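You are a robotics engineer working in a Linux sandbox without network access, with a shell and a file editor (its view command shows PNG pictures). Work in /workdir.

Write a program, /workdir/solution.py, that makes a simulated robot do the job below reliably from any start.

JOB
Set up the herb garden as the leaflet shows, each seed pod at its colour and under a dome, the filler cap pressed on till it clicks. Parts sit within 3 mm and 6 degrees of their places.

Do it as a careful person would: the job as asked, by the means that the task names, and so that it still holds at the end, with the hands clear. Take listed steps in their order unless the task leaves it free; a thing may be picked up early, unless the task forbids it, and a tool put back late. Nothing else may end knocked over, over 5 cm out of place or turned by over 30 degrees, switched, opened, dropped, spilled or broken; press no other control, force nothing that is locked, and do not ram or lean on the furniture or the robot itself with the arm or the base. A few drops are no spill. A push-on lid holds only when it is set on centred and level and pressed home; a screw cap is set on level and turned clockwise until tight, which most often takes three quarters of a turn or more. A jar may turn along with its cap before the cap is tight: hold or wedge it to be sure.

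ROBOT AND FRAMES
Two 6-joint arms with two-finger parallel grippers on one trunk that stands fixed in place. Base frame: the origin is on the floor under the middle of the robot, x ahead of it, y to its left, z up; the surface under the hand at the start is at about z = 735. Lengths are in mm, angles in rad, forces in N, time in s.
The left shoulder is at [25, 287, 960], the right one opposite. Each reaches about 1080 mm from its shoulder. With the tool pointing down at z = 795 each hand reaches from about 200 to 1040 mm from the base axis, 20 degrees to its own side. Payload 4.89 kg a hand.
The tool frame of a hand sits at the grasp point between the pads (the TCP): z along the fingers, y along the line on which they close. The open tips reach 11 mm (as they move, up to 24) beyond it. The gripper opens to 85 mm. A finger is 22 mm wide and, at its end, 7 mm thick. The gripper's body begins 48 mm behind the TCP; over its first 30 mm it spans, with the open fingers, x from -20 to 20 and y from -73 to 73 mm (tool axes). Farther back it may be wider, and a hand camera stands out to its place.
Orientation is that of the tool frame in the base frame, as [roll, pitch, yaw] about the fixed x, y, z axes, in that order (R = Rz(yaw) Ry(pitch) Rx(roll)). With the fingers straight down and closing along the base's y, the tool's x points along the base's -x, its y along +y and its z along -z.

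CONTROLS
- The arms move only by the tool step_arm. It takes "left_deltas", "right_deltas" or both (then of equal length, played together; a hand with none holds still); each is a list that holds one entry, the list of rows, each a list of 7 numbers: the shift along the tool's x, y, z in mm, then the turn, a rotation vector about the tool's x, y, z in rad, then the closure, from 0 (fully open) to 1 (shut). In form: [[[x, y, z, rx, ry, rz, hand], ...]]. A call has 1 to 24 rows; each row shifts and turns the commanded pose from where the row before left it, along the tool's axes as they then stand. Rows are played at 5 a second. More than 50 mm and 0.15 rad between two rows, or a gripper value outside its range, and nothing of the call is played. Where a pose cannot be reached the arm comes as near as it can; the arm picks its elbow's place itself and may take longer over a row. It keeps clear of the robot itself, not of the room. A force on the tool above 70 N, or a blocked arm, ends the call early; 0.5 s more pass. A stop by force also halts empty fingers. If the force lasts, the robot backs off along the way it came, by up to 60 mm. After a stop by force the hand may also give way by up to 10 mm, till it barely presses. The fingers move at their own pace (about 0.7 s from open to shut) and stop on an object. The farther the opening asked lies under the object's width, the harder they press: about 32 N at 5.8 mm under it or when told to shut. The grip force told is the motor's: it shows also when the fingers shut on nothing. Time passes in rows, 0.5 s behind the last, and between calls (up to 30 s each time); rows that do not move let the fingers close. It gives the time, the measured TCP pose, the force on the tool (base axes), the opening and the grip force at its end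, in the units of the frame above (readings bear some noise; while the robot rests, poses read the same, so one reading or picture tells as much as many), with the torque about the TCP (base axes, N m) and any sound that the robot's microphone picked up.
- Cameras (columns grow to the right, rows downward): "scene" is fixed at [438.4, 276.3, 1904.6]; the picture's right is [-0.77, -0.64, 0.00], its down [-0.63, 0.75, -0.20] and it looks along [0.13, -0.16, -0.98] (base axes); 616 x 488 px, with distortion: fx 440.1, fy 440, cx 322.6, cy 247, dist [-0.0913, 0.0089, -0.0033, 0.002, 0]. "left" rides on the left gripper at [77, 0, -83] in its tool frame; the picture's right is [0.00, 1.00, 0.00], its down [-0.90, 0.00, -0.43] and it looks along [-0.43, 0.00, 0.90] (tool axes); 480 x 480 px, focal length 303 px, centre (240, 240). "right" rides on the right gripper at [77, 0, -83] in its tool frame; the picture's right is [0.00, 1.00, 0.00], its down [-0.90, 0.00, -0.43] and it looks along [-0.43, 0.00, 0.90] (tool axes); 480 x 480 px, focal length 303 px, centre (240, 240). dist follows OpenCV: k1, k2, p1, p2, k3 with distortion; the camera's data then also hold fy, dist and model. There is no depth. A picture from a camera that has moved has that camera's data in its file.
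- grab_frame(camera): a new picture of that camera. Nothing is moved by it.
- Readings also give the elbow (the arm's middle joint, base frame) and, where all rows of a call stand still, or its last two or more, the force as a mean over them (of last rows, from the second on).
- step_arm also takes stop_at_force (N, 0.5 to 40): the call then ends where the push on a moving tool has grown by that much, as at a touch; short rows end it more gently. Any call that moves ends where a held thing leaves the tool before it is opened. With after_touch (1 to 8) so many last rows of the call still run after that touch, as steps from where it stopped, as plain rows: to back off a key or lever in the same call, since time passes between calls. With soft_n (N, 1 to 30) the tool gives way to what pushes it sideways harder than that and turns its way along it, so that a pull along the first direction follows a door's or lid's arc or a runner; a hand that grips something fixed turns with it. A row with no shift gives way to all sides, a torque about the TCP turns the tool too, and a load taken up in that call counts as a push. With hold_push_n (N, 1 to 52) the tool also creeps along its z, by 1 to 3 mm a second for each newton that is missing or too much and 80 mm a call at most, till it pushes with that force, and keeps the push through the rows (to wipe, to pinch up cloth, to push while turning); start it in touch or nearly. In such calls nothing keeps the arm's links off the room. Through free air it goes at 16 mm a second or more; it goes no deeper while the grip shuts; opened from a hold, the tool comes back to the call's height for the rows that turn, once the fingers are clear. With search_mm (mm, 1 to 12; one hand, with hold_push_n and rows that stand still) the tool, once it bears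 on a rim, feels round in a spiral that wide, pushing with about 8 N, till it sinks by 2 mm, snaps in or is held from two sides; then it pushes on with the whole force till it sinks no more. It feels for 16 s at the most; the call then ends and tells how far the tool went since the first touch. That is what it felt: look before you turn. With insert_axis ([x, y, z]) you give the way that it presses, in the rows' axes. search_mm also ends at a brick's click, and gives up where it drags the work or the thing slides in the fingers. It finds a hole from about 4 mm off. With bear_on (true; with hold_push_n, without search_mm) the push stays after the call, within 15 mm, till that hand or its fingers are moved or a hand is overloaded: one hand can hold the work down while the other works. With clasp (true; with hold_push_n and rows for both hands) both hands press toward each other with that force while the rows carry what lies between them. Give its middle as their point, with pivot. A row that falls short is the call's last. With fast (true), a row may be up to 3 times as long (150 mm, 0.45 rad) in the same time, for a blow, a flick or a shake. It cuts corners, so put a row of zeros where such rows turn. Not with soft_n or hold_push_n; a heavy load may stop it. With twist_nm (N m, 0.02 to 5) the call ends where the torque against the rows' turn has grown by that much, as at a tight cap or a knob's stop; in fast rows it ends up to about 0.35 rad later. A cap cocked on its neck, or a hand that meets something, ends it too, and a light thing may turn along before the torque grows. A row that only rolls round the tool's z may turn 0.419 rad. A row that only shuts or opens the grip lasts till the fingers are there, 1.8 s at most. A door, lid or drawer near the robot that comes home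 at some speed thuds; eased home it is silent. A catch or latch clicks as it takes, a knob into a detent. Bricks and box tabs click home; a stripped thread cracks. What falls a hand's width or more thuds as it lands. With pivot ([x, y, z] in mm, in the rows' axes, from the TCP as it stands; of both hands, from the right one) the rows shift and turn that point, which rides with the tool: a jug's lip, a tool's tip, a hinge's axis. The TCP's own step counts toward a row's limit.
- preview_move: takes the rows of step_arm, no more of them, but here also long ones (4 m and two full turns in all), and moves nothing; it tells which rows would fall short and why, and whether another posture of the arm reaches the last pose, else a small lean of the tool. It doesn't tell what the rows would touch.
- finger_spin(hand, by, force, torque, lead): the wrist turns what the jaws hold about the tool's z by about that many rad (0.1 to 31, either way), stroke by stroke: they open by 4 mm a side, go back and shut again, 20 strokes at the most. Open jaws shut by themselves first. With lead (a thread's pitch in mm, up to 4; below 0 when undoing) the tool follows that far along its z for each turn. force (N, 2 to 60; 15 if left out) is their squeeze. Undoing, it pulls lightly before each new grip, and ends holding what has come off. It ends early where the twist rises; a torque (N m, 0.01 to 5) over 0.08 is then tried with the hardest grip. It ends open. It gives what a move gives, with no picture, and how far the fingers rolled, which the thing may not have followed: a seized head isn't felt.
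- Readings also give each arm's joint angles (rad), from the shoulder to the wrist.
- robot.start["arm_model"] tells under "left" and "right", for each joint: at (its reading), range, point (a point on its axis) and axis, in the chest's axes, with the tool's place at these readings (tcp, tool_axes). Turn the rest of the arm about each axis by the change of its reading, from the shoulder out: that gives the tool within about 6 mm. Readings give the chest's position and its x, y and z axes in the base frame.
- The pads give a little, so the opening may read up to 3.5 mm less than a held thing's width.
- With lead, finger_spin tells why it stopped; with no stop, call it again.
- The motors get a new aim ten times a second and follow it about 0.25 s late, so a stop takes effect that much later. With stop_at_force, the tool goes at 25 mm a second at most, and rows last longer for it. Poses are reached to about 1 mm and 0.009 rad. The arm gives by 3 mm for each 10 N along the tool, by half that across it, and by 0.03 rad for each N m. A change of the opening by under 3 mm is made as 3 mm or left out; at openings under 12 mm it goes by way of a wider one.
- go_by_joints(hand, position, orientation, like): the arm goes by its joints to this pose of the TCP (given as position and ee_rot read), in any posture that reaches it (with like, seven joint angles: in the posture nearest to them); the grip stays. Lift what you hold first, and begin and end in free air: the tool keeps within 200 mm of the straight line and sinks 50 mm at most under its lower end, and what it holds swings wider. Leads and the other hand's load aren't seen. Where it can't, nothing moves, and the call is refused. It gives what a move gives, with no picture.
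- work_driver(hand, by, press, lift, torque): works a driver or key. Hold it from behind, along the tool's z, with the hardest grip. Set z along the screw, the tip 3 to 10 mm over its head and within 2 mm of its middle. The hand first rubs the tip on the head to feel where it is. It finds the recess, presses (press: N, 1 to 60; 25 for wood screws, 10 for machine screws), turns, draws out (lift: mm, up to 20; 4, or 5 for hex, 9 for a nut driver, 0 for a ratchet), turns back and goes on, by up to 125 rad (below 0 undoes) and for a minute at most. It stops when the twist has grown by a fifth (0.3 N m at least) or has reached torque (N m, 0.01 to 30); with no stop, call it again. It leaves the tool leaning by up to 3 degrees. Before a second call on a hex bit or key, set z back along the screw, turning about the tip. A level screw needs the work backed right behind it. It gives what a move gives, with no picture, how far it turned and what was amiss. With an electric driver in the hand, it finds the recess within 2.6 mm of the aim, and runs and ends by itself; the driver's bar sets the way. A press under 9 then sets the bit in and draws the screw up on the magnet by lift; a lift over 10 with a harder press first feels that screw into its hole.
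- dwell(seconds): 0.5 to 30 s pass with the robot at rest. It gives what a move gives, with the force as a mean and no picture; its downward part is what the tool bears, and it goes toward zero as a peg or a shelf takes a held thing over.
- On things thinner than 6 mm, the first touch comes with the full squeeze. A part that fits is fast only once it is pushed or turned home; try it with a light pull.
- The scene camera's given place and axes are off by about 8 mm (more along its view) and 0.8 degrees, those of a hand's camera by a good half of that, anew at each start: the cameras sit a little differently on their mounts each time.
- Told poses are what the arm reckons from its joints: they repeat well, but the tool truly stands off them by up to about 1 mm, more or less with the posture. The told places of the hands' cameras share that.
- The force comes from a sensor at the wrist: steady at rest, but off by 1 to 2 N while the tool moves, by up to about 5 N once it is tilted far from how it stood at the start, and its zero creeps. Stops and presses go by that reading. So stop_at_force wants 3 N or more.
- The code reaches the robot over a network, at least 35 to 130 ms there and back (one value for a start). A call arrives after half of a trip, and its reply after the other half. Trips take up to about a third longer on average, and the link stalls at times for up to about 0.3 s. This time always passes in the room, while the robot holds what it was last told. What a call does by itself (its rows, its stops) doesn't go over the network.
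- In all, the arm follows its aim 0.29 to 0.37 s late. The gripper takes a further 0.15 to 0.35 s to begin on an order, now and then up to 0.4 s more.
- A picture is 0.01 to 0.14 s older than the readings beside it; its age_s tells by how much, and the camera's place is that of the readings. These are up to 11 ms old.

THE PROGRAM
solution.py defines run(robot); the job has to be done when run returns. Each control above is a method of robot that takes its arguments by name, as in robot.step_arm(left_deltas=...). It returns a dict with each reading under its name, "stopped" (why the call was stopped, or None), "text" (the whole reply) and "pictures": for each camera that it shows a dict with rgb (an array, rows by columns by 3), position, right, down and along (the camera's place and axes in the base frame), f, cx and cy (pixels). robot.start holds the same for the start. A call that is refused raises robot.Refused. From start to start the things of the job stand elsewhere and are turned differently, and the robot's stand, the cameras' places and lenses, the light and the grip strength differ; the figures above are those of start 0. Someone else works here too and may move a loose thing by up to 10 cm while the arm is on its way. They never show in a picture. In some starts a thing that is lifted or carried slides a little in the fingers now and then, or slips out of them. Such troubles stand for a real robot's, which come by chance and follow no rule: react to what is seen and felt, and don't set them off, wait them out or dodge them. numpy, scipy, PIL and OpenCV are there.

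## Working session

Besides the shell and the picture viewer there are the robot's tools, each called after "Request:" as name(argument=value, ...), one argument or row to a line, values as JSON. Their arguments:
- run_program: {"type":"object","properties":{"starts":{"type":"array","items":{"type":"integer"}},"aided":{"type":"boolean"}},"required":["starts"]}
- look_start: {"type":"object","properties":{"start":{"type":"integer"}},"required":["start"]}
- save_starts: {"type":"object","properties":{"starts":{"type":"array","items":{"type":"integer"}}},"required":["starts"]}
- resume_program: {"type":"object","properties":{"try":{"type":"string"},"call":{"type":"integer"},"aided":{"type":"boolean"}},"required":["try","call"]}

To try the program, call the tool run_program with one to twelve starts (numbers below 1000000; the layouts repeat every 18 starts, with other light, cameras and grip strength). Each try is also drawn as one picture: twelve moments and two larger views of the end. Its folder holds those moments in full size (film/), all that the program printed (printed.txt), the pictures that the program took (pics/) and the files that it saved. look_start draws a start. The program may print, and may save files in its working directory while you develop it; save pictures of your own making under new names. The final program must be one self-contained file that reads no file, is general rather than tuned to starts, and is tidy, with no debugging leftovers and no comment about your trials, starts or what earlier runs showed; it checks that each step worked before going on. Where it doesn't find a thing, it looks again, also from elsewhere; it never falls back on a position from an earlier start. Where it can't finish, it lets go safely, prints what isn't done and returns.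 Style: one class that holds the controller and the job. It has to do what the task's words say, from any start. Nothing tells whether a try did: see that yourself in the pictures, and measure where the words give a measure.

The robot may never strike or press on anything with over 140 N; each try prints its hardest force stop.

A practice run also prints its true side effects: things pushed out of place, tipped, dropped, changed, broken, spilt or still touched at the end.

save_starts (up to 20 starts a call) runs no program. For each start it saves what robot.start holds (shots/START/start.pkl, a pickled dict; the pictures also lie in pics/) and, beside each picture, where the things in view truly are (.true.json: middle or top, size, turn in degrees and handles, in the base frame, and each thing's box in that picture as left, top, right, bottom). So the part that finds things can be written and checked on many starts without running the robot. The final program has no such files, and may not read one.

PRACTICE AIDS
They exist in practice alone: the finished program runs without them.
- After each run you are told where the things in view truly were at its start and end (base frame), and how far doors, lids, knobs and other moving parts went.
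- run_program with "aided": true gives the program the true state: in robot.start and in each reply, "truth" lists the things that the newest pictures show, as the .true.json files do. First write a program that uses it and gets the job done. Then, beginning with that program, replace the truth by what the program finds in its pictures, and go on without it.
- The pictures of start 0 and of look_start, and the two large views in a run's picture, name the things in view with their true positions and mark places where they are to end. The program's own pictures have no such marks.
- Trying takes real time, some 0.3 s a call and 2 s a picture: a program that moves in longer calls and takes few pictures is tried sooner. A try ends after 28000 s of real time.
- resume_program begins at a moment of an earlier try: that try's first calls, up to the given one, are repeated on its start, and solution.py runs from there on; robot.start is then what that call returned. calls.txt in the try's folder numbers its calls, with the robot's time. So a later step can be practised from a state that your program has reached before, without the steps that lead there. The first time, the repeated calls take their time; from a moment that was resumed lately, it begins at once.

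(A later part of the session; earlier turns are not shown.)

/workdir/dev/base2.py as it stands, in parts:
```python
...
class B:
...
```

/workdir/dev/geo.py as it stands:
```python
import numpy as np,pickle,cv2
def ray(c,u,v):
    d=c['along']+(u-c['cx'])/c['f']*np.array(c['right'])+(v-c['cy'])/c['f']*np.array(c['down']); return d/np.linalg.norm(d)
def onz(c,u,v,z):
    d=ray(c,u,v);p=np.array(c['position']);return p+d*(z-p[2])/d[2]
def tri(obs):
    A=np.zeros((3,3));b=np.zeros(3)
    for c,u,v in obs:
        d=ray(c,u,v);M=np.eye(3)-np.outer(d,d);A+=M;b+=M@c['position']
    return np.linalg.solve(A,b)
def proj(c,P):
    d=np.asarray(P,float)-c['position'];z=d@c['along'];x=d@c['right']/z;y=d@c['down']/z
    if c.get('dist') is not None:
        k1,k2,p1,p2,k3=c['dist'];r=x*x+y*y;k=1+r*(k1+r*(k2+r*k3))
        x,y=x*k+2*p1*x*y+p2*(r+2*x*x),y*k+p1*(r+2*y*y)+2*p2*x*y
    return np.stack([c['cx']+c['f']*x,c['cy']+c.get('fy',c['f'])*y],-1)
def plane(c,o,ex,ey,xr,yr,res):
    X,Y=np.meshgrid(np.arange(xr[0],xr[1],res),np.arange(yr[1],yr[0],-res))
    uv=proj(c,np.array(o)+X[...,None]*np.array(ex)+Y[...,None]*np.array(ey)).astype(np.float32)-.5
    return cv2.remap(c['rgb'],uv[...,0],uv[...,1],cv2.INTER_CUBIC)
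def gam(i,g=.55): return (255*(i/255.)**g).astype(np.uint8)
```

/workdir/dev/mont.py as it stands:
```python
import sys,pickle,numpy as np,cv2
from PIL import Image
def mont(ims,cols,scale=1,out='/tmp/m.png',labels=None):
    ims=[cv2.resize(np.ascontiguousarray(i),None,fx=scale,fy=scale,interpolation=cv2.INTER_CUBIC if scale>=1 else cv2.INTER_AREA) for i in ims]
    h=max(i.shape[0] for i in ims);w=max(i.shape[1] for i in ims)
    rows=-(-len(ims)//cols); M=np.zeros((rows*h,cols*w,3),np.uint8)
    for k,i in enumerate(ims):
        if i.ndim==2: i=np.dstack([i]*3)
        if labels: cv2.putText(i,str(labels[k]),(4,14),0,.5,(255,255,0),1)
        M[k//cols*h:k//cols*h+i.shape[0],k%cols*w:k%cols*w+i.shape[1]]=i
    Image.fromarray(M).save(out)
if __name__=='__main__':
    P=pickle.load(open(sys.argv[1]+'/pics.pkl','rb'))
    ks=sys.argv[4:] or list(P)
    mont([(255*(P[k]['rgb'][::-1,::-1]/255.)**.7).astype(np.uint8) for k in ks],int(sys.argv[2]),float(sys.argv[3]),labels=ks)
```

View /tmp/m.png

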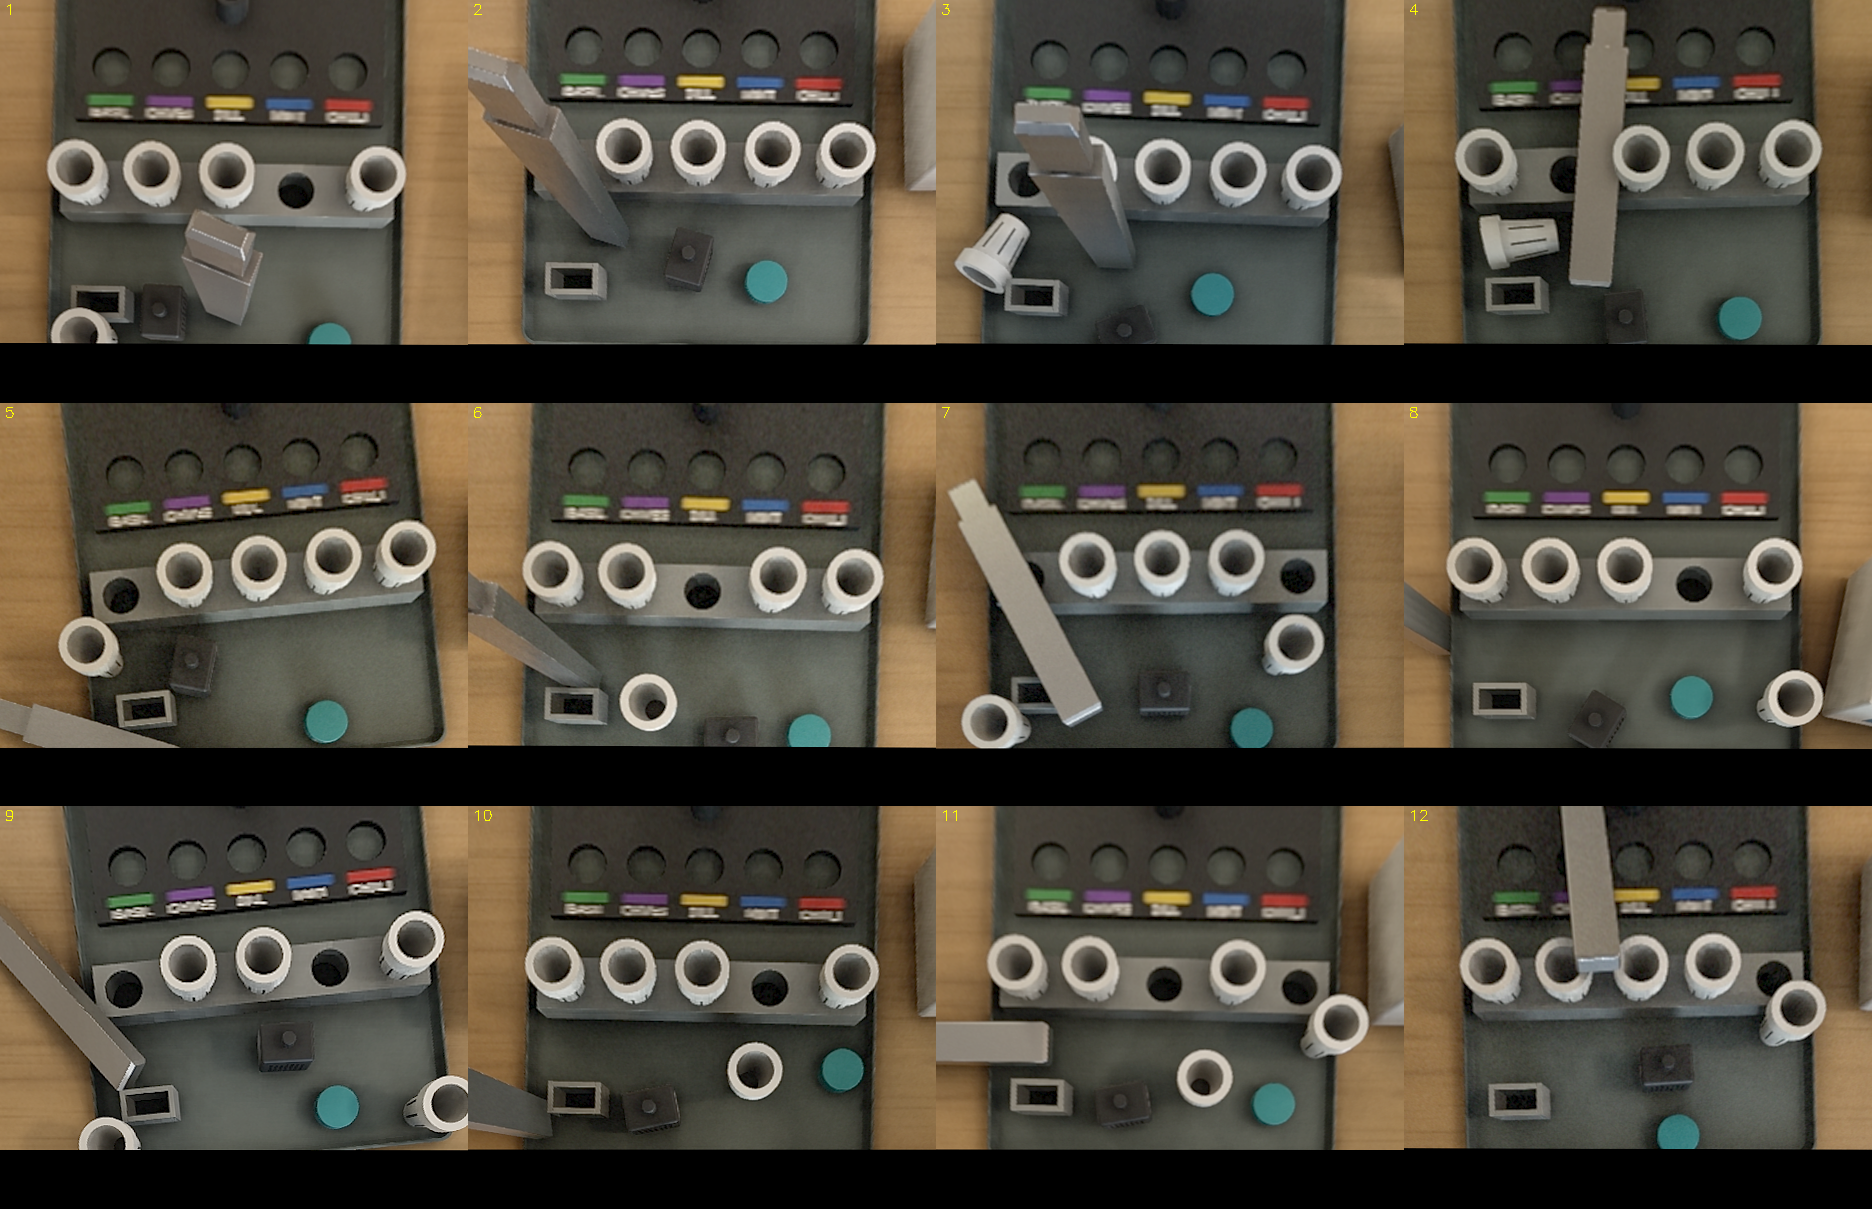

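```bash
mkdir -p /workdir/dev/src; cd /workdir/dev/src; cat > 10_geometry.py <<'E'
# ---------------------------------------------------------------- poses (4 x 4 matrices, mm)

def unit(v):
    return v / (np.linalg.norm(v, axis=-1, keepdims=True) + 1e-12)


def frame(position=(0, 0, 0), axes=None):
    pose = np.eye(4)
    pose[:3, 3] = position
    if axes is not None:
        pose[:3, :3] = axes
    return pose


def turn(axis, degrees):
    return frame(axes=Rotation.from_euler(axis, degrees, degrees=True).as_matrix())


def raised(pose, height):
    return frame((0, 0, height)) @ pose


def apply(pose, points):
    return np.asarray(points, float) @ pose[:3, :3].T + pose[:3, 3]


def nudged(pose, twist, pivot):
    """The pose shifted by twist[:3] and turned by the rotation vector twist[3:] about a point."""
    axes = Rotation.from_rotvec(twist[3:]).as_matrix()
    return frame(pivot + twist[:3] - axes @ pivot, axes) @ pose


def angle_between(a, b):
    return np.degrees(np.arccos(np.clip(unit(a) @ unit(b), -1, 1)))


def tilt_of(pose):
    return angle_between(pose[:3, 2], UP)


def yaw_of(pose):
    return np.degrees(np.arctan2(pose[1, 0], pose[0, 0]))


def tool_down(position, yaw=0, lean=0):
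    """Tool pose with the fingers down and the camera facing yaw; lean swings the fingers that way."""
    return frame(position) @ turn('z', yaw) @ turn('y', 180 - lean)


def grid(*axes):
    return np.stack(np.meshgrid(*axes, indexing='ij'), -1).reshape(-1, len(axes)).astype(float)


# ---------------------------------------------------------------- shapes
# A piece is (solids, edges). A solid is a box or an upright cylinder: middle, half sizes, is round.
# An edge sample is a point, the normals of the two faces that meet there, and whether it is sharp;
# one that is not sharp shows only in outline.

def straight_edge(a, b, normal_1, normal_2, sharp=True):
    a, b = np.array(a, float), np.array(b, float)
    length = np.linalg.norm(b - a)
    count = int(min(length / 2.9, 8 + length / 9.7)) + 1
    return [[*(a + (b - a) * (i + 0.5) / count), *normal_1, *normal_2, sharp] for i in range(count)]


def outline(x, y, width, depth, z, facing=1, outward=1):
    """Edges round a level rectangle."""
    edges = []
    for nx, ny in ((1, 0), (0, 1), (-1, 0), (0, -1)):
        ends = [(x + (nx - s * ny) * width / 2, y + (ny + s * nx) * depth / 2, z) for s in (-1, 1)]
        edges += straight_edge(*ends, (0, 0, facing), (nx * outward, ny * outward, 0))
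    return edges


def block(x, y, width, depth, low, high):
    edges = outline(x, y, width, depth, high) + outline(x, y, width, depth, low, -1)
    for sx, sy in grid((-1, 1), (-1, 1)):
        corner = (x + sx * width / 2, y + sy * depth / 2)
        edges += straight_edge((*corner, low), (*corner, high), (sx, 0, 0), (0, sy, 0))
    return [[x, y, (low + high) / 2, width / 2, depth / 2, (high - low) / 2, False]], edges


def walls(x, y, width, depth, low, high, thickness):
    """A rectangular tube of these outer sizes."""
    solids = []
    for side in (-0.5, 0.5):
        solids += block(x + side * (width - thickness), y, thickness, depth, low, high)[0]
        solids += block(x, y + side * (depth - thickness), width, thickness, low, high)[0]
    mouth = outline(x, y, width - 2 * thickness, depth - 2 * thickness, high, outward=-1)
    return solids, block(x, y, width, depth, low, high)[1] + mouth


def hole(x, y, radius, z):
    return [], [[x + radius * c, y + radius * s, z, 0, 0, 1, -c, -s, 0, True] for c, s in CIRCLE]


def lathe(x, y, profile):
    """A solid of revolution from (radius, height) pairs, listed from the foot up."""
    profile = np.array(profile, float)
    steps = np.diff(profile, axis=0)
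    normals = np.vstack([(0, -1), unit(np.c_[steps[:, 1], -steps[:, 0]]), (0, 1)])
    solids, edges = [], []
    for (radius, z), below, above in zip(profile, normals, normals[1:]):
        edges += [[*((x, y) + radius * out), z, *(below[0] * out), below[1], *(above[0] * out), above[1],
                   below @ above < 0.5] for out in CIRCLE]
    for (r0, z0), (r1, z1), (across, up) in zip(profile, profile[1:], normals[1:]):
        if z1 > z0:
            solids.append([x, y, (z0 + z1) / 2, min(r0, r1), min(r0, r1), (z1 - z0) / 2, True])
            for one, two in zip(CIRCLE, np.roll(CIRCLE, 1, axis=0)):
                out = unit(one + two)
                edges += straight_edge((*((x, y) + r0 * out), z0), (*((x, y) + r1 * out), z1),
                                       (*(across * one), up), (*(across * two), up), sharp=False)
    return solids, edges


def shape(pieces, **traits):
    solids = np.array([solid for piece in pieces for solid in piece[0]], float)
    edges = np.array([edge for piece in pieces for edge in piece[1]], float)
    low, high = edges[:, :3].min(0), edges[:, :3].max(0)
    return SimpleNamespace(solids=solids, edges=edges, middle=(low + high) / 2, size=high - low,
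                           **{'clear': False, **traits})


def placed(solids, pose):
    """Solids in the base frame: each row gains the nine entries of its axes."""
    return np.c_[apply(pose, solids[:, :3]), solids[:, 3:], np.tile(pose[:3, :3].ravel(), (len(solids), 1))]


def in_solid_axes(solids, points):
    return (points[None] - solids[:, None, :3]) @ solids[:, 7:].reshape(-1, 3, 3)


def distances(solids, points):
    """Signed distance of each point from the nearest of the placed solids."""
    if not len(solids):
        return np.full(len(points), np.inf)
    local = np.abs(in_solid_axes(solids, points))
    is_round = solids[:, 6] > 0
    local[is_round, :, 0] = np.hypot(local[is_round, :, 0], local[is_round, :, 1])
    local[is_round, :, 1] = 0
    x, y, z = np.moveaxis(local - solids[:, None, 3:6], -1, 0)
    outside = np.sqrt(np.maximum(x, 0) ** 2 + np.maximum(y, 0) ** 2 + np.maximum(z, 0) ** 2)
    return (outside + np.minimum(np.maximum(np.maximum(x, y), z), 0)).min(0)


def hidden(solids, points, eye):
    """Which of the points have one of the placed solids between them and the eye."""
    if not len(solids) or not len(points):
        return np.zeros(len(points), bool)
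    start = in_solid_axes(solids, points)
    way = in_solid_axes(solids, eye[None]) - start + 1e-9
    half = solids[:, None, 3:6] - 0.3
    crossings = np.stack([(-half - start) / way, (half - start) / way])
    enter, leave = crossings.min(0).max(-1), crossings.max(0).min(-1)
    a = (way[..., :2] ** 2).sum(-1)
    b = (way[..., :2] * start[..., :2]).sum(-1)
    root = np.sqrt(np.maximum(b * b - a * ((start[..., :2] ** 2).sum(-1) - half[..., 0] ** 2), 0))
    is_round = solids[:, 6:7] > 0
    enter = np.where(is_round, np.maximum(enter, (-b - root) / a), enter)
    leave = np.where(is_round, np.minimum(leave, (-b + root) / a), leave)
    return (np.maximum(enter, 0) < np.minimum(leave, 1)).any(0)


E
cat > 00_head.py <<'E'
"""Sets up the herb garden: pump, deck, filler cap, net pots, seed pods, domes, lamp post, lamp hood.

The hand cameras calibrate themselves on a survey of the table. Each part is found by fitting the edges
of its model to the pictures, taken by the grasp that leaves the most room at both ends of its way,
measured again in the fingers, lowered by touch and checked in its place.
"""
from itertools import combinations
from types import SimpleNamespace

import cv2
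import numpy as np
from numpy.linalg import inv, norm
from scipy.optimize import least_squares
from scipy.spatial.transform import Rotation

UP = np.array([0.0, 0.0, 1.0])
CIRCLE = np.array([(np.cos(a), np.sin(a)) for a in np.radians(np.arange(0, 360, 10))])
HANDS = {'left': 1, 'right': -1}


E
cat > 30_vision.py <<'E'
# ---------------------------------------------------------------- pictures

def make_view(picture, hand=None, fingers=None):
    """A picture with its camera and its edges. fingers are the placed solids of the hand that took it."""
    axes = np.stack([picture['right'], picture['down'], picture['along']], 1)
    told = frame(picture['position'], Rotation.from_matrix(axes).as_matrix())
    rgb = cv2.GaussianBlur(np.asarray(picture['rgb'], np.float32), (0, 0), 0.7)
    gx, gy = cv2.Scharr(rgb, -1, 1, 0, scale=1 / 32), cv2.Scharr(rgb, -1, 0, 1, scale=1 / 32)
    xx, xy, yy = (gx * gx).mean(2), (gx * gy).mean(2), (gy * gy).mean(2)
    faint = 1.6 * np.sqrt(np.percentile(xx + yy, 35)) + 0.012 * cv2.GaussianBlur(rgb.mean(2), (0, 0), 2)
    # Edge directions as doubled angles, so that they can be blurred and do not depend on the sign of the step.
    directions = np.dstack([xx - yy, 2 * xy]) / (xx + yy + faint ** 2)[..., None]
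    return SimpleNamespace(hand=hand, told=told, pose=told, f=picture['f'], raw=picture['rgb'], rgb=rgb,
                           centre=np.array([picture['cx'], picture['cy']]) - 0.5, fingers=fingers,
                           tensor=np.dstack([xx, 2 * xy, yy]), faint=faint.astype(np.float32),
                           directions=cv2.GaussianBlur(directions.astype(np.float32), (0, 0), 1.0))


def project(view, points):
    local = (points - view.pose[:3, 3]) @ view.pose[:3, :3]
    return view.centre + view.f * local[..., :2] / np.maximum(local[..., 2:], 1.0)


def rays(view, pixels, pose=None):
    axes = (view.pose if pose is None else pose)[:3, :3]
    flat = (pixels - view.centre) / view.f
    return unit(flat @ axes[:, :2].T + axes[:, 2])


def in_picture(view, pixels, margin=4):
    return ((pixels > margin) & (pixels < np.array(view.rgb.shape[1::-1]) - 1 - margin)).all(-1)


def sample(image, pixels):
    """Interpolated values of an image at an array of pixel positions; zero outside it."""
    flat = pixels.reshape(-1, 2).astype(np.float32)
    padded = np.vstack([flat, np.zeros((1024 - len(flat) % 1024, 2), np.float32)]).reshape(-1, 1024, 2)
    values = cv2.remap(image, padded, None, cv2.INTER_LINEAR)
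    return values.reshape(-1, *image.shape[2:])[:len(flat)].reshape(*pixels.shape[:-1], *image.shape[2:])


def image_normals(view, points, tangents):
    along = unit(project(view, points + tangents) - project(view, points))
    return np.stack([-along[..., 1], along[..., 0]], -1)


def visible_edges(kind, pose, view, others):
    """Indices, places and normals in the picture of the edge samples that this view should show."""
    points = apply(pose, kind.edges[:, :3])
    sight = unit(apply(inv(pose), view.pose[:3, 3]) - kind.edges[:, :3])
    facing_1, facing_2 = (kind.edges[:, 3:6] * sight).sum(1), (kind.edges[:, 6:9] * sight).sum(1)
    tangents = unit(np.cross(kind.edges[:, 3:6], kind.edges[:, 6:9]))
    crease = (kind.edges[:, 9] > 0) & (np.minimum(facing_1, facing_2) > 0.15)
    shows = ((facing_1 * facing_2 < 0) | crease) & (np.abs((tangents * sight).sum(1)) < 0.985)
    index = np.flatnonzero(shows & in_picture(view, project(view, points)))
    blockers = in_sight_line(np.vstack([placed(kind.solids, pose), view.fingers, others]), kind, pose, view)
    index = index[~hidden(blockers, points[index], view.pose[:3, 3])]
    return index, points[index], image_normals(view, points[index], tangents[index] @ pose[:3, :3].T)


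def in_sight_line(solids, kind, pose, view):
    """Those of the solids that are near enough to the line of sight to hide some of a thing."""
    middle = apply(pose, kind.middle)
    way = unit(view.pose[:3, 3] - middle)
    offset = solids[:, :3] - middle
    aside = norm(offset - np.maximum(offset @ way, 0)[:, None] * way, axis=1)
    return solids[aside < norm(solids[:, 3:6], axis=1) + norm(kind.size) / 2]


def agreement(view, points, normals):
    """From -1 to 1, how well the picture's edges at these points run the expected way."""
    doubled = np.stack([normals[..., 0] ** 2 - normals[..., 1] ** 2, 2 * normals[..., 0] * normals[..., 1]], -1)
    return (sample(view.directions, project(view, points)) * doubled).sum(-1)


def nearest_edges(view, points, normals, span):
    """Offset in pixels along each normal to the likeliest edge in the picture, and how distinct it is."""
    steps = np.arange(-np.ceil(span) - 1, np.ceil(span) + 1.1, 0.5)
    along = normals[:, ::-1] * (1, -1)
    pixels = project(view, points)[:, None] + steps[:, None] * normals[:, None]
    tensor = sum(sample(view.tensor, pixels + shift * along[:, None]) for shift in (-1.2, 0, 1.2)) / 3
    across = (tensor * np.c_[normals[:, 0] ** 2, normals.prod(1), normals[:, 1] ** 2][:, None]).sum(-1)
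    total = tensor[..., 0] + tensor[..., 2]
    distinct = (np.maximum(2 * across - total, 0) / (total + sample(view.faint, pixels) ** 2 + 1e-6))[:, 2:-2]
    slope = np.sqrt(np.maximum(across, 0))
    before, here, after = slope[:, :-4], slope[:, 2:-2], slope[:, 4:]
    distinct *= (here >= slope[:, 1:-3]) & (here > slope[:, 3:-1])
    offset = steps[2:-2] + np.clip(0.5 * (after - before) / np.maximum(2 * here - before - after, 1e-6), -0.6, 0.6)
    best = np.arange(len(points)), (distinct * np.sqrt(here) * np.exp(-(offset / span) ** 2)).argmax(1)
    return offset[best], distinct[best]


def match(kind, pose, views, others):
    """The share of a thing's expected edges that the views show, and how many edge samples they expect."""
    found = [np.zeros(0)]
    for view in views:
        _, points, normals = visible_edges(kind, pose, view, others)
        if len(points):
            offset, distinct = nearest_edges(view, points, normals, 2)
            found.append(distinct * np.exp(-(offset / 1.5) ** 2))
    found = np.concatenate(found)
    return found.sum() / (len(found) + 3), len(found)


def fit(kind, pose, views, others, freedom, spans=(5, 3, 2, 1.5), pivot=None):
    """Refines a pose on the edges in the views. freedom's columns are the twists to expect about the pivot."""
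    start, amounts = pose, np.zeros(freedom.shape[1])
    pivot = apply(pose, kind.middle) if pivot is None else pivot
    for span in spans:
        slopes, misses, weights = [], [], []
        for view in views:
            _, points, normals = visible_edges(kind, pose, view, others)
            if len(points):
                offset, distinct = nearest_edges(view, points, normals, span)
                pixels = project(view, points)
                shift = np.stack([((project(view, points + axis) - pixels) * normals).sum(1) for axis in np.eye(3)], 1)
                slopes.append(np.c_[shift, np.cross(points - pivot, shift)] @ freedom)
                misses.append(offset + slopes[-1] @ amounts)
                weights.append(distinct)
        if not slopes:
            break
        slopes, misses, weights = np.vstack(slopes), np.concatenate(misses), np.concatenate(weights)
        for scale in (1, 0.6, 0.4, 0.4, 0.4):
            trust = weights / (1 + ((misses - slopes @ amounts) / (span * scale)) ** 2) ** 2
            amounts = np.linalg.solve(slopes.T * trust @ slopes + np.eye(len(amounts)), slopes.T @ (trust * misses))
        pose = nudged(start, freedom @ amounts, pivot)
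    return pose


def best_shifts(kind, poses, shifts, views, others):
    """Each of the poses moved by the shift that suits the views best, as (score, pose), the best first."""
    ranked = []
    for pose in poses:
        total, count = np.zeros(len(shifts)), 10
        for view in views:
            _, points, normals = visible_edges(kind, pose, view, others)
            stride = len(points) // 70 + 1
            if len(points):
                total += stride * agreement(view, points[::stride] + shifts[:, None], normals[::stride]).sum(1)
                count += len(points)
        ranked.append((total.max() / count, frame(shifts[total.argmax()]) @ pose))
    return sorted(ranked, key=lambda entry: -entry[0])


E
cat > 20_robot.py <<'E'
# ---------------------------------------------------------------- the robot's own shape

def tip_reach(opening):
    """How far the fingertips stand beyond the TCP: they swing forward as they close."""
    return np.sqrt(57 ** 2 - (min(opening, 85) / 2 - 6.3) ** 2) - 33


def finger_solids(opening):
    """The fingers and their linkage as boxes in the tool frame."""
    tip, solids = tip_reach(opening), []
    for side in (-1, 1):
        for width, inner, outer, back, front in ((22, 0, 8, 5, 0), (22, 0, 11, 10, 5), (22, 0, 13, 40, 10),
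                                                 (30, 0, 24, 46, 40), (38, -4, 33, 70, 46)):
            solids += block(0, side * (opening + inner + outer) / 2, width, outer - inner, tip - back, tip - front)[0]
    return np.array(solids + block(0, 0, 40, 128 + opening / 5, -100, -48)[0], float)


E
cd ..; cat > dims.py <<'E'
import pickle,sys,glob
for f in ['00_head','10_geometry','20_robot','30_vision']: exec(open(f'src/{f}.py').read())
from mont import mont
from geo import gam
np.set_printoptions(suppress=True,precision=2,linewidth=200)
P=pickle.load(open('cal004.pkl','rb'))
V={k:make_view(c,None,placed(finger_solids(85)+[0,0,0,1.5,1.5,1.5,0],frame(*c['tcp']))) for k,c in P.items()}
NONE=np.zeros((0,16))
def at(x,y,z,yaw): return frame((x,y,z))@turn('z',yaw)
F4=np.diag([5,5,5,0,0,.1])[:,[0,1,2,5]]; F6=np.diag([5,5,5,.1,.1,.1]);F3=F4[:,[0,1,3]]
ims=[]
def draw(kind,pose,v,size=460):
    _,p,n=visible_edges(kind,pose,v,NONE); uv=project(v,p); c=(uv.min(0)+uv.max(0))/2; s=size/((uv.max(0)-uv.min(0)).max()+20)
    im=cv2.warpAffine(gam(v.raw,.7),np.array([[s,0,size/2-s*c[0]],[0,s,size/2-s*c[1]]]),(size,size),flags=cv2.INTER_CUBIC)
    for q in (uv-c)*s+size/2: cv2.circle(im,tuple(np.round(q*8).astype(int)),8,(255,0,0),-1,cv2.LINE_AA,3)
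    ims.append(im)
def solve(name,build,d,insts,free,show=1):
    keys=list(d); x=np.array([d[k] for k in keys],float); x0=x.copy(); B=lambda x:shape(build(SimpleNamespace(**dict(zip(keys,x)))))
    poses=[fit(B(x),p,[V[k] for k in ks],NONE,free) for p,ks in insts]; nf=free.shape[1]
    for span in (4,4,3,3,3,2,2,2,2,1.5,1.5,1.5):
        K=B(x); dK=[B(x+1e-5*e) for e in np.eye(len(x))]; J=[];r=[];w=[]
        for i,(_,ks) in enumerate(insts):
            for k in ks:
                v=V[k]; idx,p,n=visible_edges(K,poses[i],v,NONE)
                if not len(p):continue
                o,ds=nearest_edges(v,p,n,span); uv=project(v,p)
                sh=np.stack([((project(v,p+a)-uv)*n).sum(1) for a in np.eye(3)],1)
                j=np.zeros((len(p),len(x)+nf*len(insts)))
                for m,k2 in enumerate(dK): j[:,m]=(((k2.edges[idx,:3]-K.edges[idx,:3])/1e-5)@poses[i][:3,:3].T*sh).sum(1)
                j[:,len(x)+nf*i:len(x)+nf*(i+1)]=np.c_[sh,np.cross(p-poses[i][:3,3],sh)]@free
                J.append(j);r.append(o);w.append(ds/(1+(o/span*2)**2)**2)
        J=np.vstack(J);r=np.concatenate(r);w=np.concatenate(w)
        s=np.linalg.solve(J.T*w@J+.3*np.eye(J.shape[1]),J.T@(w*r)); x+=s[:len(x)]
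        poses=[nudged(p,free@s[len(x)+nf*i:len(x)+nf*(i+1)],p[:3,3]) for i,p in enumerate(poses)]
    print(name,{k:round(float(a),1) for k,a in zip(keys,x)})
    for p,(_,ks) in zip(poses,insts): print('   ',p[:3,3],round(yaw_of(p),1),round(tilt_of(p),1),np.array(match(B(x),p,[V[k] for k in ks],NONE)))
    for k in insts[0][1][:show]: draw(B(x),poses[0],V[k])
if __name__=='__main__':
  solve('tank',lambda d:[walls(0,0,d.w,d.d,0,d.h,d.t),walls(0,d.sy,d.sw,d.sd,0,d.sh,d.st),walls(0,d.fy,d.fw,d.fd,d.fl,d.fh,d.ft),block(0,0,d.w-2*d.t,d.d-2*d.t,0,d.fl),block(d.lx+4,0,8,112,d.fl,d.lh),block(-d.lx-4,0,8,112,d.fl,d.lh)],
    dict(w=260,d=120,h=76,t=4,sy=74,sw=42,sd=26,sh=76,st=5,fy=33,fw=48,fd=38,fl=4,fh=16,ft=3,lx=120,lh=70),[(at(657.7,5.7,735,-10),['tank0','tank3','tank1','tank2','tank4'])],F3,2)
  solve('deck',lambda d:[block(0,0,d.w,d.d,0,d.h),lathe(0,d.ny,[(d.nr,d.h),(d.nr,d.nh)]),hole(0,d.ny,d.ni,d.nh)]+[hole(d.p*i,d.hy,d.hr,d.h) for i in range(-2,3)]+[([],outline(d.p*i,d.sy,d.sw,d.sd,d.sh)) for i in range(-2,3)],
    dict(w=250,d=110,h=6,ny=39,nr=14,nh=24,ni=9.3,p=48,hy=-12,hr=15.5,sy=-39.5,sw=38,sd=8,sh=6),[(at(787,361,739,-84),['deck0','deck1','deck2','pump3','pot0'])],F3)
  solve('pump',lambda d:[block(0,0,d.w,d.d,0,d.h),lathe(0,0,[(d.r,d.h),(d.r,d.H)])],dict(w=40,d=30,h=34,r=5,H=44),[(at(624,420,739,112),['pump1','pump0','pump2','pump3','pump4','pot0'])],F3)
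  solve('cap',lambda d:[lathe(0,0,[(d.r,0),(d.r,d.h)])],dict(r=17.5,h=13),[(at(620,224,739,0),['pot1','cap0','cap1','pump4'])],F3)
  solve('pot',lambda d:[lathe(0,0,[(d.r0,24),(d.r1,d.z),(d.R,d.z),(d.R,d.h)]),hole(0,0,d.ri,d.h)],dict(r0=13.5,r1=15,z=38,R=19,h=52,ri=13),[(at(x,y,739,0),['pot1','pot0','pump1','pump3','pump0']) for x,y in((671,350),(676,297),(666,402))],F3)
  solve('pod',lambda d:[lathe(0,0,[(d.r0,24),(d.r1,d.z),(d.R,d.z),(d.R,d.h)])],dict(r0=9,r1=10.3,z=45,R=11.3,h=60),[(at(x,y,739,0),['pod0','pod1','dome0','dome1']) for x,y in((665,-272),(668,-219),(663,-324))],F3)
  solve('dome',lambda d:[lathe(0,0,[(d.r0,0),(d.r1,22),(d.r2,28),(15,d.z3),(8,d.z4)])],dict(r0=22.5,r1=22,r2=20.5,z3=33,z4=35.5),[(at(x,y,739,0),['dome1','dome0','pod1','pod0']) for x,y in((570,-215),(603,-269),(565,-320))],F3,2)
  solve('hood',lambda d:[walls(0,0,d.sw,d.sd,0,d.sh,d.st),block(0,d.by,d.bw,d.bd,0,d.bh),block(0,(d.by+d.bd/2-d.sd/2)/2,d.aw,-d.by-d.bd/2-d.sd/2,0,d.ah),hole(d.dx,d.by,d.dr,d.bh)],dict(sw=34,sd=22,sh=28,st=5,by=-86,bw=234,bd=50,bh=14,aw=32,ah=12,dx=96,dr=6),[(at(834,-279,739,-92),['hood0','hood1','hood2','hood3','pod1'])],F3,2)
  po=at(598,476,754,89)@turn('y',93.5)@turn('z',90)
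  solve('post',lambda d:[block(0,0,d.w,d.d,0,d.h),block(0,0,d.tw,d.td,d.h,d.H)],dict(w=30,d=14,h=172,tw=22,td=10,H=198),[(po,['post1','post0','pump0','pump1','pump2','pump3','pump4'])],F6)
  mont(ims,4)
E
python3 dims.py
```

```text
tank {'w': 258.8, 'd': 118.4, 'h': 76.0, 't': 1.9, 'sy': 74.4, 'sw': 41.0, 'sd': 26.4, 'sh': 75.8, 'st': 5.4, 'fy': 33.2, 'fw': 47.4, 'fd': 37.3, 'fl': 2.3, 'fh': 16.5, 'ft': 2.7, 'lx': 121.4, 'lh': 70.6}
    [657.77   4.83 735.  ] -9.7 0.0 [   0.64 2350.  ]
deck {'w': 250.9, 'd': 111.0, 'h': 4.7, 'ny': 37.2, 'nr': 13.0, 'nh': 22.9, 'ni': 8.8, 'p': 48.0, 'hy': -11.8, 'hr': 15.8, 'sy': -39.8, 'sw': 36.3, 'sd': 7.6, 'sh': 5.1}
    [787.   359.84 739.  ] -84.4 0.0 [   0.68 2099.  ]
pump {'w': 39.0, 'd': 29.7, 'h': 32.6, 'r': 4.7, 'H': 43.4}
    [623.51 419.41 739.  ] 111.8 0.0 [  0.47 778.  ]
cap {'r': 16.5, 'h': 13.1}
    [619.26 224.07 739.  ] -10.3 0.0 [  0.8 238. ]
pot {'r0': 13.8, 'r1': 16.0, 'z': 39.5, 'R': 19.1, 'h': 51.6, 'ri': 13.3}
    [670.5  348.71 739.  ] -2.5 0.0 [  0.77 481.  ]
    [675.67 296.23 739.  ] 10.9 0.0 [  0.75 323.  ]
    [665.37 401.17 739.  ] 3.8 0.0 [  0.84 503.  ]
pod {'r0': 10.8, 'r1': 11.1, 'z': 46.3, 'R': 11.2, 'h': 60.8}
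    [ 665.18 -271.79  739.  ] -2.1 0.0 [  0.72 388.  ]
    [ 667.49 -219.25  739.  ] -31.8 0.0 [  0.68 402.  ]
    [ 662.85 -324.19  739.  ] 0.1 0.0 [  0.69 387.  ]
dome {'r0': 21.5, 'r1': 20.5, 'r2': 20.1, 'z3': 34.3, 'z4': 36.0}
    [ 570.29 -215.03  739.  ] 1.1 0.0 [  0.65 176.  ]
    [ 604.61 -268.95  739.  ] -7.6 0.0 [  0.64 220.  ]
    [ 565.61 -319.85  739.  ] -13.2 0.0 [  0.62 163.  ]
hood {'sw': 33.0, 'sd': 20.9, 'sh': 28.1, 'st': 5.5, 'by': -87.2, 'bw': 234.2, 'bd': 49.2, 'bh': 13.3, 'aw': 32.6, 'ah': 12.6, 'dx': 95.9, 'dr': 5.6}
    [ 835.52 -279.41  739.  ] -92.5 0.0 [   0.74 1172.  ]
post {'w': 30.4, 'd': 13.6, 'h': 173.1, 'tw': 22.3, 'td': 9.4, 'H': 198.3}
    [596.37 476.32 753.9 ] 178.5 94.2 [  0.63 599.  ]
```

View /tmp/m.png

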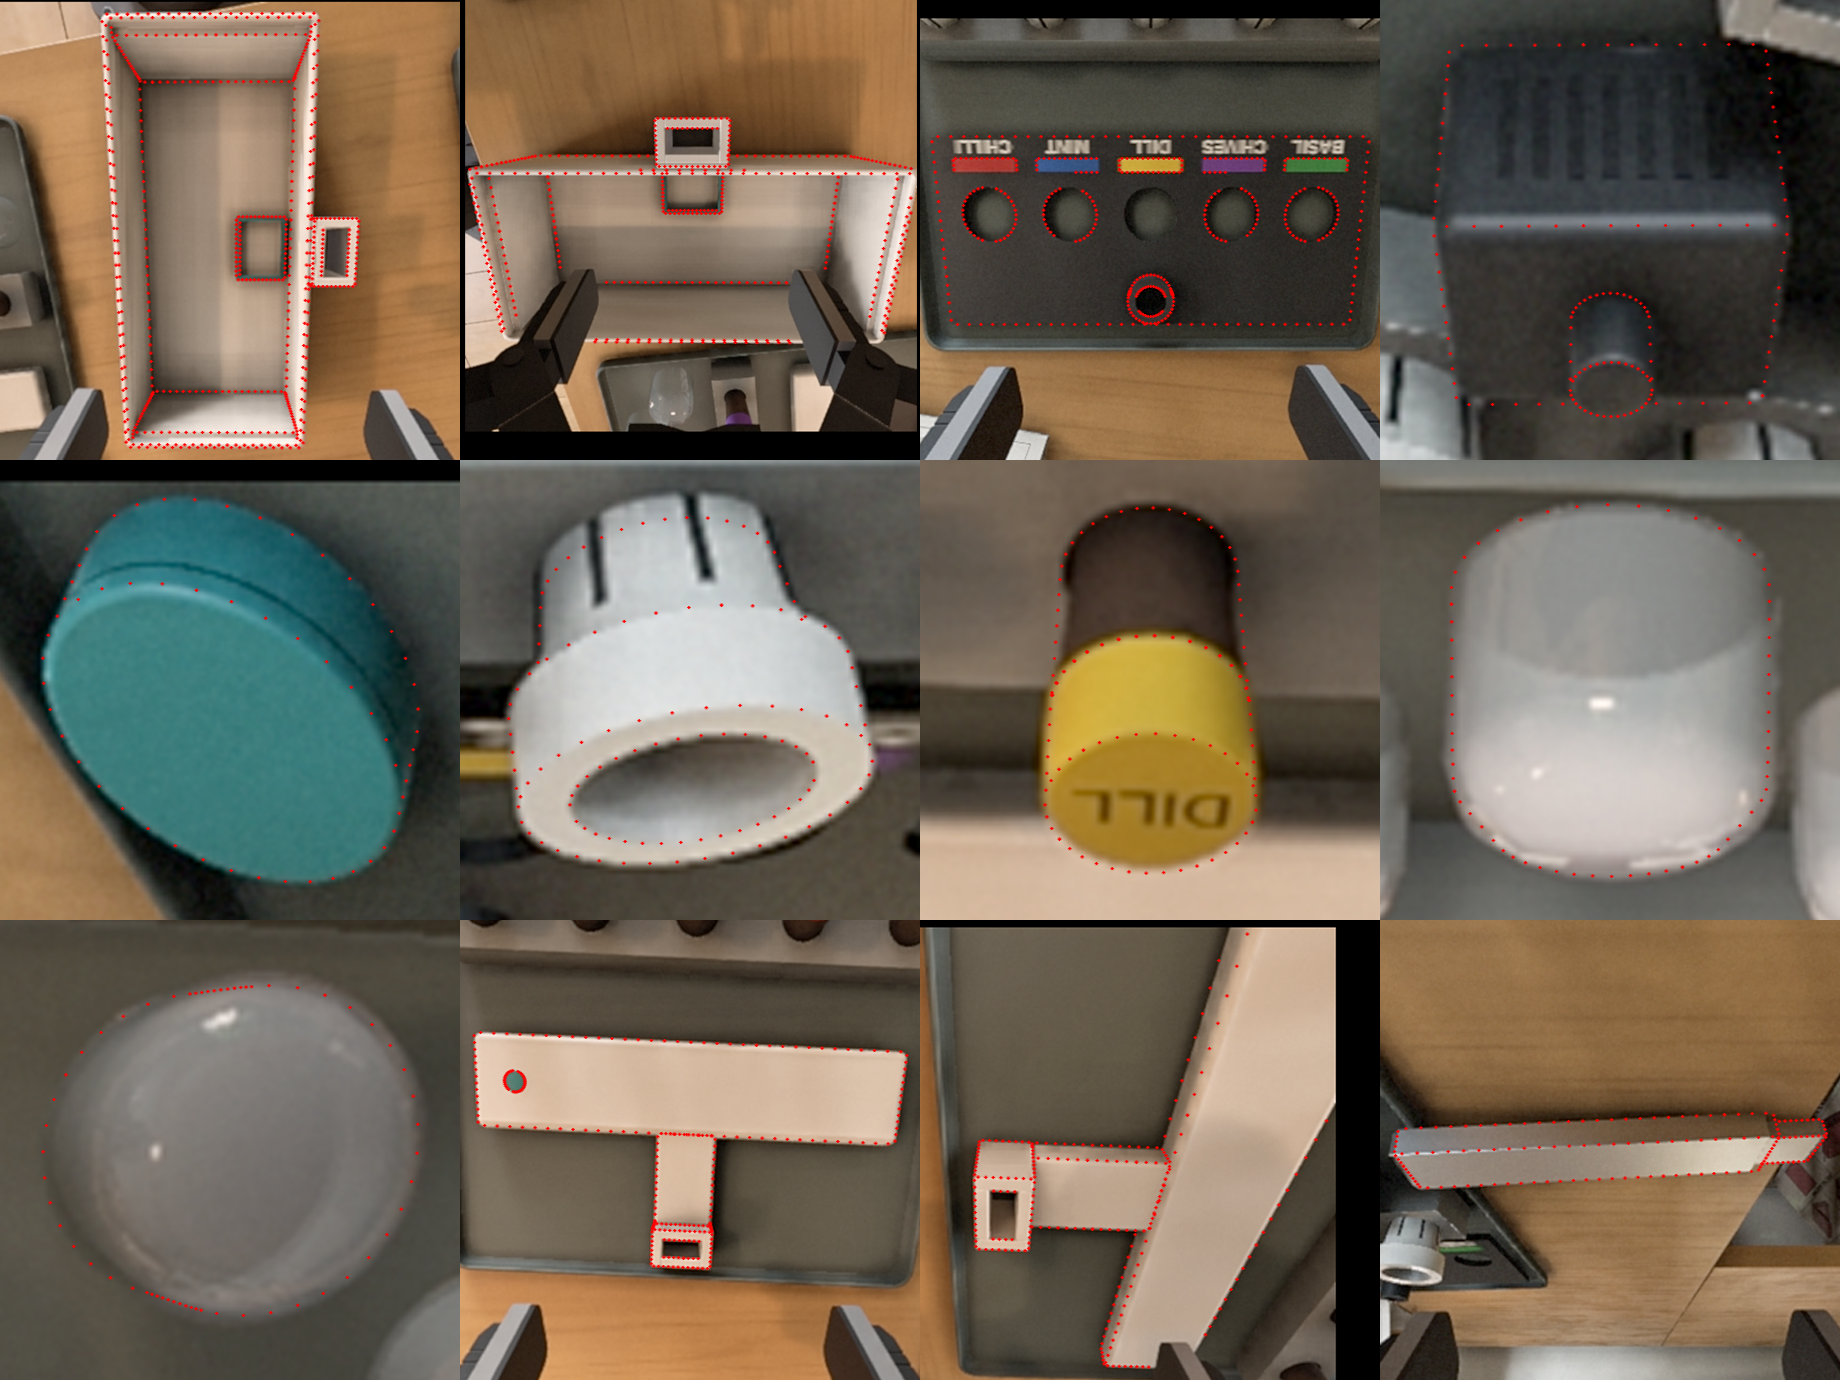

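```bash
cd /workdir/dev; python3 - <<'E'
import re
s=open('src/10_geometry.py').read()
s=s.replace('''# An edge sample is a point, the normals of the two faces that meet there, and whether it is sharp;
# one that is not sharp shows only in outline.
''','''# An edge sample is a point, the normals of the two faces that meet there, and how squarely both faces
# must be seen for it to show where it is not part of the outline.
MARK, SHARP, SMOOTH = 0.0, 0.15, 1.0

''').replace('normal_2, sharp=True):','normal_2, sort=SHARP):').replace('*normal_2, sharp]','*normal_2, sort]')
s=s.replace('facing=1, outward=1):','facing=1, outward=1, sort=SHARP):').replace('(nx * outward, ny * outward, 0))','(nx * outward, ny * outward, 0), sort)').replace('high, outward=-1)','high, outward=-1, sort=MARK)').replace('-c, -s, 0, True]','-c, -s, 0, MARK]').replace('below @ above < 0.5]','SHARP if below @ above < 0.5 else SMOOTH]').replace('sharp=False','SMOOTH')
open('src/10_geometry.py','w').write(s)
s=open('src/30_vision.py').read()
s=s.replace("crease = (kind.edges[:, 9] > 0) & (np.minimum(facing_1, facing_2) > 0.15)","crease = np.minimum(facing_1, facing_2) > kind.edges[:, 9]")
open('src/30_vision.py','w').write(s)
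E
cat > src/35_calib.py <<'E'
def crossing(pose_1, rays_1, pose_2, rays_2):
    """For pairs of rays from two cameras: the angle by which they miss, and the nearer way to where they meet."""
    base = pose_2[:3, 3] - pose_1[:3, 3]
    normal = np.cross(rays_1, rays_2)
    square = (normal ** 2).sum(1) + 1e-12
    way_1, way_2 = ((np.cross(base, other) * normal).sum(1) / square for other in (rays_2, rays_1))
    return normal @ base / np.sqrt(square) / (np.hypot(way_1, way_2) + 1e-6), way_1, way_2


def calibrate(views):
    """How a hand's camera sits off its told mount, and the points in the room that its views share."""
    sift = cv2.SIFT_create(1500, contrastThreshold=0.01, enable_precise_upscale=True)
    features = []
    for view in views:
        grey = (255 * (np.mean(view.raw, axis=2) / 255) ** 0.7).astype(np.uint8)
        keys, descriptors = sift.detectAndCompute(grey, None)
        if len(keys) > 2:
            features.append((view, np.array([key.pt for key in keys]), descriptors))

    def meet(pair, mount):
        one, pixels_1, two, pixels_2 = pair
        pose_1, pose_2 = one.told @ mount, two.told @ mount
        miss, way_1, way_2 = crossing(pose_1, rays(one, pixels_1, pose_1), pose_2, rays(two, pixels_2, pose_2))
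        return miss * one.f, np.minimum(way_1, way_2), pose_1[:3, 3] + way_1[:, None] * rays(one, pixels_1, pose_1)

    pairs = []
    for (one, pixels_1, first), (two, pixels_2, second) in combinations(features, 2):
        matches = np.array([(a.queryIdx, a.trainIdx) for a, b in cv2.BFMatcher().knnMatch(first, second, k=2)
                            if a.distance < 0.75 * b.distance], int).reshape(-1, 2)
        a, b = pixels_1[matches[:, 0]], pixels_2[matches[:, 1]]
        miss, way, _ = meet((one, a, two, b), frame())
        keep = (np.abs(miss) < 12) & (way > 170) & (way < 8 * norm(one.told[:3, 3] - two.told[:3, 3]))
        if keep.sum() > 5:
            pairs.append((one, a[keep], two, b[keep]))

    spread = np.array([5, 5, 5, 0.008, 0.008, 0.008])

    def misses(amounts):
        mount = nudged(frame(), amounts * spread, np.zeros(3))
        return np.concatenate([meet(pair, mount)[0] for pair in pairs] + [0.3 * amounts])

    amounts = np.zeros(6)
    for scale in (3, 1, 0.4):
        amounts = least_squares(misses, amounts, loss='cauchy', f_scale=scale).x
    mount = nudged(frame(), amounts * spread, np.zeros(3))
    points = [place[np.abs(miss) < 0.8] for miss, _, place in (meet(pair, mount) for pair in pairs)]
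    return mount, np.vstack(points + [np.zeros((0, 3))])


E
cat > dims2.py <<'E'
from dims import *
import json
exec(open('src/35_calib.py').read())
def load(s):
    P=pickle.load(open(f'../runs/{"005" if s==0 else "006"}_start{s}/pics.pkl','rb'))
    W={k:make_view(c,c['hand'],placed(finger_solids(85)+[0,0,0,1.5,1.5,1.5,0],c['tcp'])) for k,c in P.items() if k!='scene' and k[0]!='g'}
    pts=[]
    for h in HANDS:
        vs=[v for v in W.values() if v.hand==h]; m,p=calibrate(vs); pts.append(p)
        for v in vs: v.pose=v.told@m
    tr=json.load(open(f'../shots/{s}/pics/000_scene.true.json'))['things']
    return W,np.vstack(pts),tr
if __name__=='__main__':
  for s in (0,7,4):
    W,pts,tr=load(s); V.clear();V.update(W)
    g=lambda n:[t for t in tr if n in t['name']][0]
    D=at(*g('deck')['centre'][:2],735,g('deck')['yaw']); E=at(*g('dill')['centre'][:2],735,g('dill')['yaw'])
    for F,k in((D,'sl3'),(E,'sr3')):
        G=grid(np.arange(-170,170),np.arange(-290,200),[9]); im=sample(V[k].rgb,project(V[k],apply(F,G))).reshape(340,490,3)
        m=cv2.morphologyEx(((im[...,0]<1.5*im[...,2])&(im[...,0]<80)).astype(np.uint8),cv2.MORPH_OPEN,np.ones((3,3)))
        xs=np.flatnonzero(m.sum(1)>130)-170; ys=np.flatnonzero(m[110:230].mean(0)>.8)-290; print(xs[[0,-1]],ys[[0,-1]])
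        if s==0: globals()[k]=ys[[0,-1]]
    cy=sl3.mean()
    solve('trayA',lambda d:[walls(0,0,d.w,d.d,0,d.h,d.t),block(0,0,d.w-2*d.t,d.d-2*d.t,0,4)[:1]+([],),block(0,d.ry,d.rw,d.rd,4,d.rh),walls(d.hx,d.hy,d.hw,d.hd,4,d.hh,d.ht)],dict(w=284,d=np.ptp(sl3),h=11,t=3,ry=-119-cy,rw=254,rd=37,rh=27,hx=-95,hy=-205-cy,hw=40,hd=24,hh=33,ht=4),[(D@frame((0,cy,0)),['sl3','sl0','sl1','sl2','sl4'])],F3)
    cy=sr3.mean()
    solve('trayB',lambda d:[walls(0,0,d.w,d.d,0,d.h,d.t),block(0,0,d.w-2*d.t,d.d-2*d.t,0,4)[:1]+([],),block(0,d.ry,d.rw,d.rd,4,d.rh)],dict(w=272,d=np.ptp(sr3),h=11,t=3,ry=-cy,rw=254,rd=37,rh=27),[(E@frame((0,cy,0)),['sr3','sr0','sr1','sr2','sr4'])],F3)
    for ax in((0,1),(0,2)):
      im=np.zeros((460,460,3),np.uint8); t=np.array(g('tank')['centre']);t[2]=735
      for p in pts-t: cv2.circle(im,(int(230+p[ax[0]]/2.2),int(230-p[ax[1]]/2.2)),1,(255,255,0) if p[2]>85 else (90,90,255),-1)
      ims.append(im)
  mont(ims,4,.8)
E
python3 dims2.py
```

```text
[-170  142] [-256   72]
[-140  134] [-49 -27]
trayA {'w': 279.8, 'd': 326.3, 'h': 11.6, 't': 0.0, 'ry': -26.2, 'rw': 255.8, 'rd': 39.1, 'rh': 26.7, 'hx': -95.2, 'hy': -115.6, 'hw': 40.0, 'hd': 24.2, 'hh': 32.8, 'ht': 4.4}
    [696.46 350.25 735.  ] -84.3 0.0 [   0.71 2529.  ]
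trayB {'w': 276.9, 'd': 25.4, 'h': 10.9, 't': 4.1, 'ry': 35.3, 'rw': 256.7, 'rd': 40.5, 'rh': 26.8}
    [ 630.43 -270.68  735.  ] -92.5 0.0 [   0.45 1396.  ]
[-160  143] [-250   71]
[-143  141] [-132  194]
trayA {'w': 281.5, 'd': 327.1, 'h': 11.9, 't': 0.1, 'ry': -25.6, 'rw': 257.0, 'rd': 40.3, 'rh': 26.7, 'hx': -94.6, 'hy': -113.2, 'hw': 40.2, 'hd': 19.9, 'hh': 34.6, 'ht': -0.0}
    [467.68 309.92 735.  ] -89.4 0.0 [   0.59 2477.  ]
trayB {'w': 280.5, 'd': 25.1, 'h': 12.5, 't': 4.4, 'ry': 35.4, 'rw': 256.3, 'rd': 40.3, 'rh': 26.1}
    [ 386.6  -326.46  735.  ] -93.2 0.0 [   0.49 1435.  ]
[-143  140] [-253   71]
[-141  137] [-132  194]
trayA {'w': 280.0, 'd': 325.4, 'h': 12.1, 't': 0.1, 'ry': -25.1, 'rw': 255.5, 'rd': 40.0, 'rh': 25.1, 'hx': -95.2, 'hy': -114.9, 'hw': 40.0, 'hd': 24.1, 'hh': 33.3, 'ht': 4.3}
    [598.36 363.77 735.  ] -88.4 0.0 [   0.71 2641.  ]
trayB {'w': 275.1, 'd': 23.9, 'h': 13.6, 't': 3.3, 'ry': 34.8, 'rw': 254.0, 'rd': 40.3, 'rh': 25.7}
    [ 534.78 -276.    735.  ] -87.7 0.0 [   0.47 1425.  ]
```

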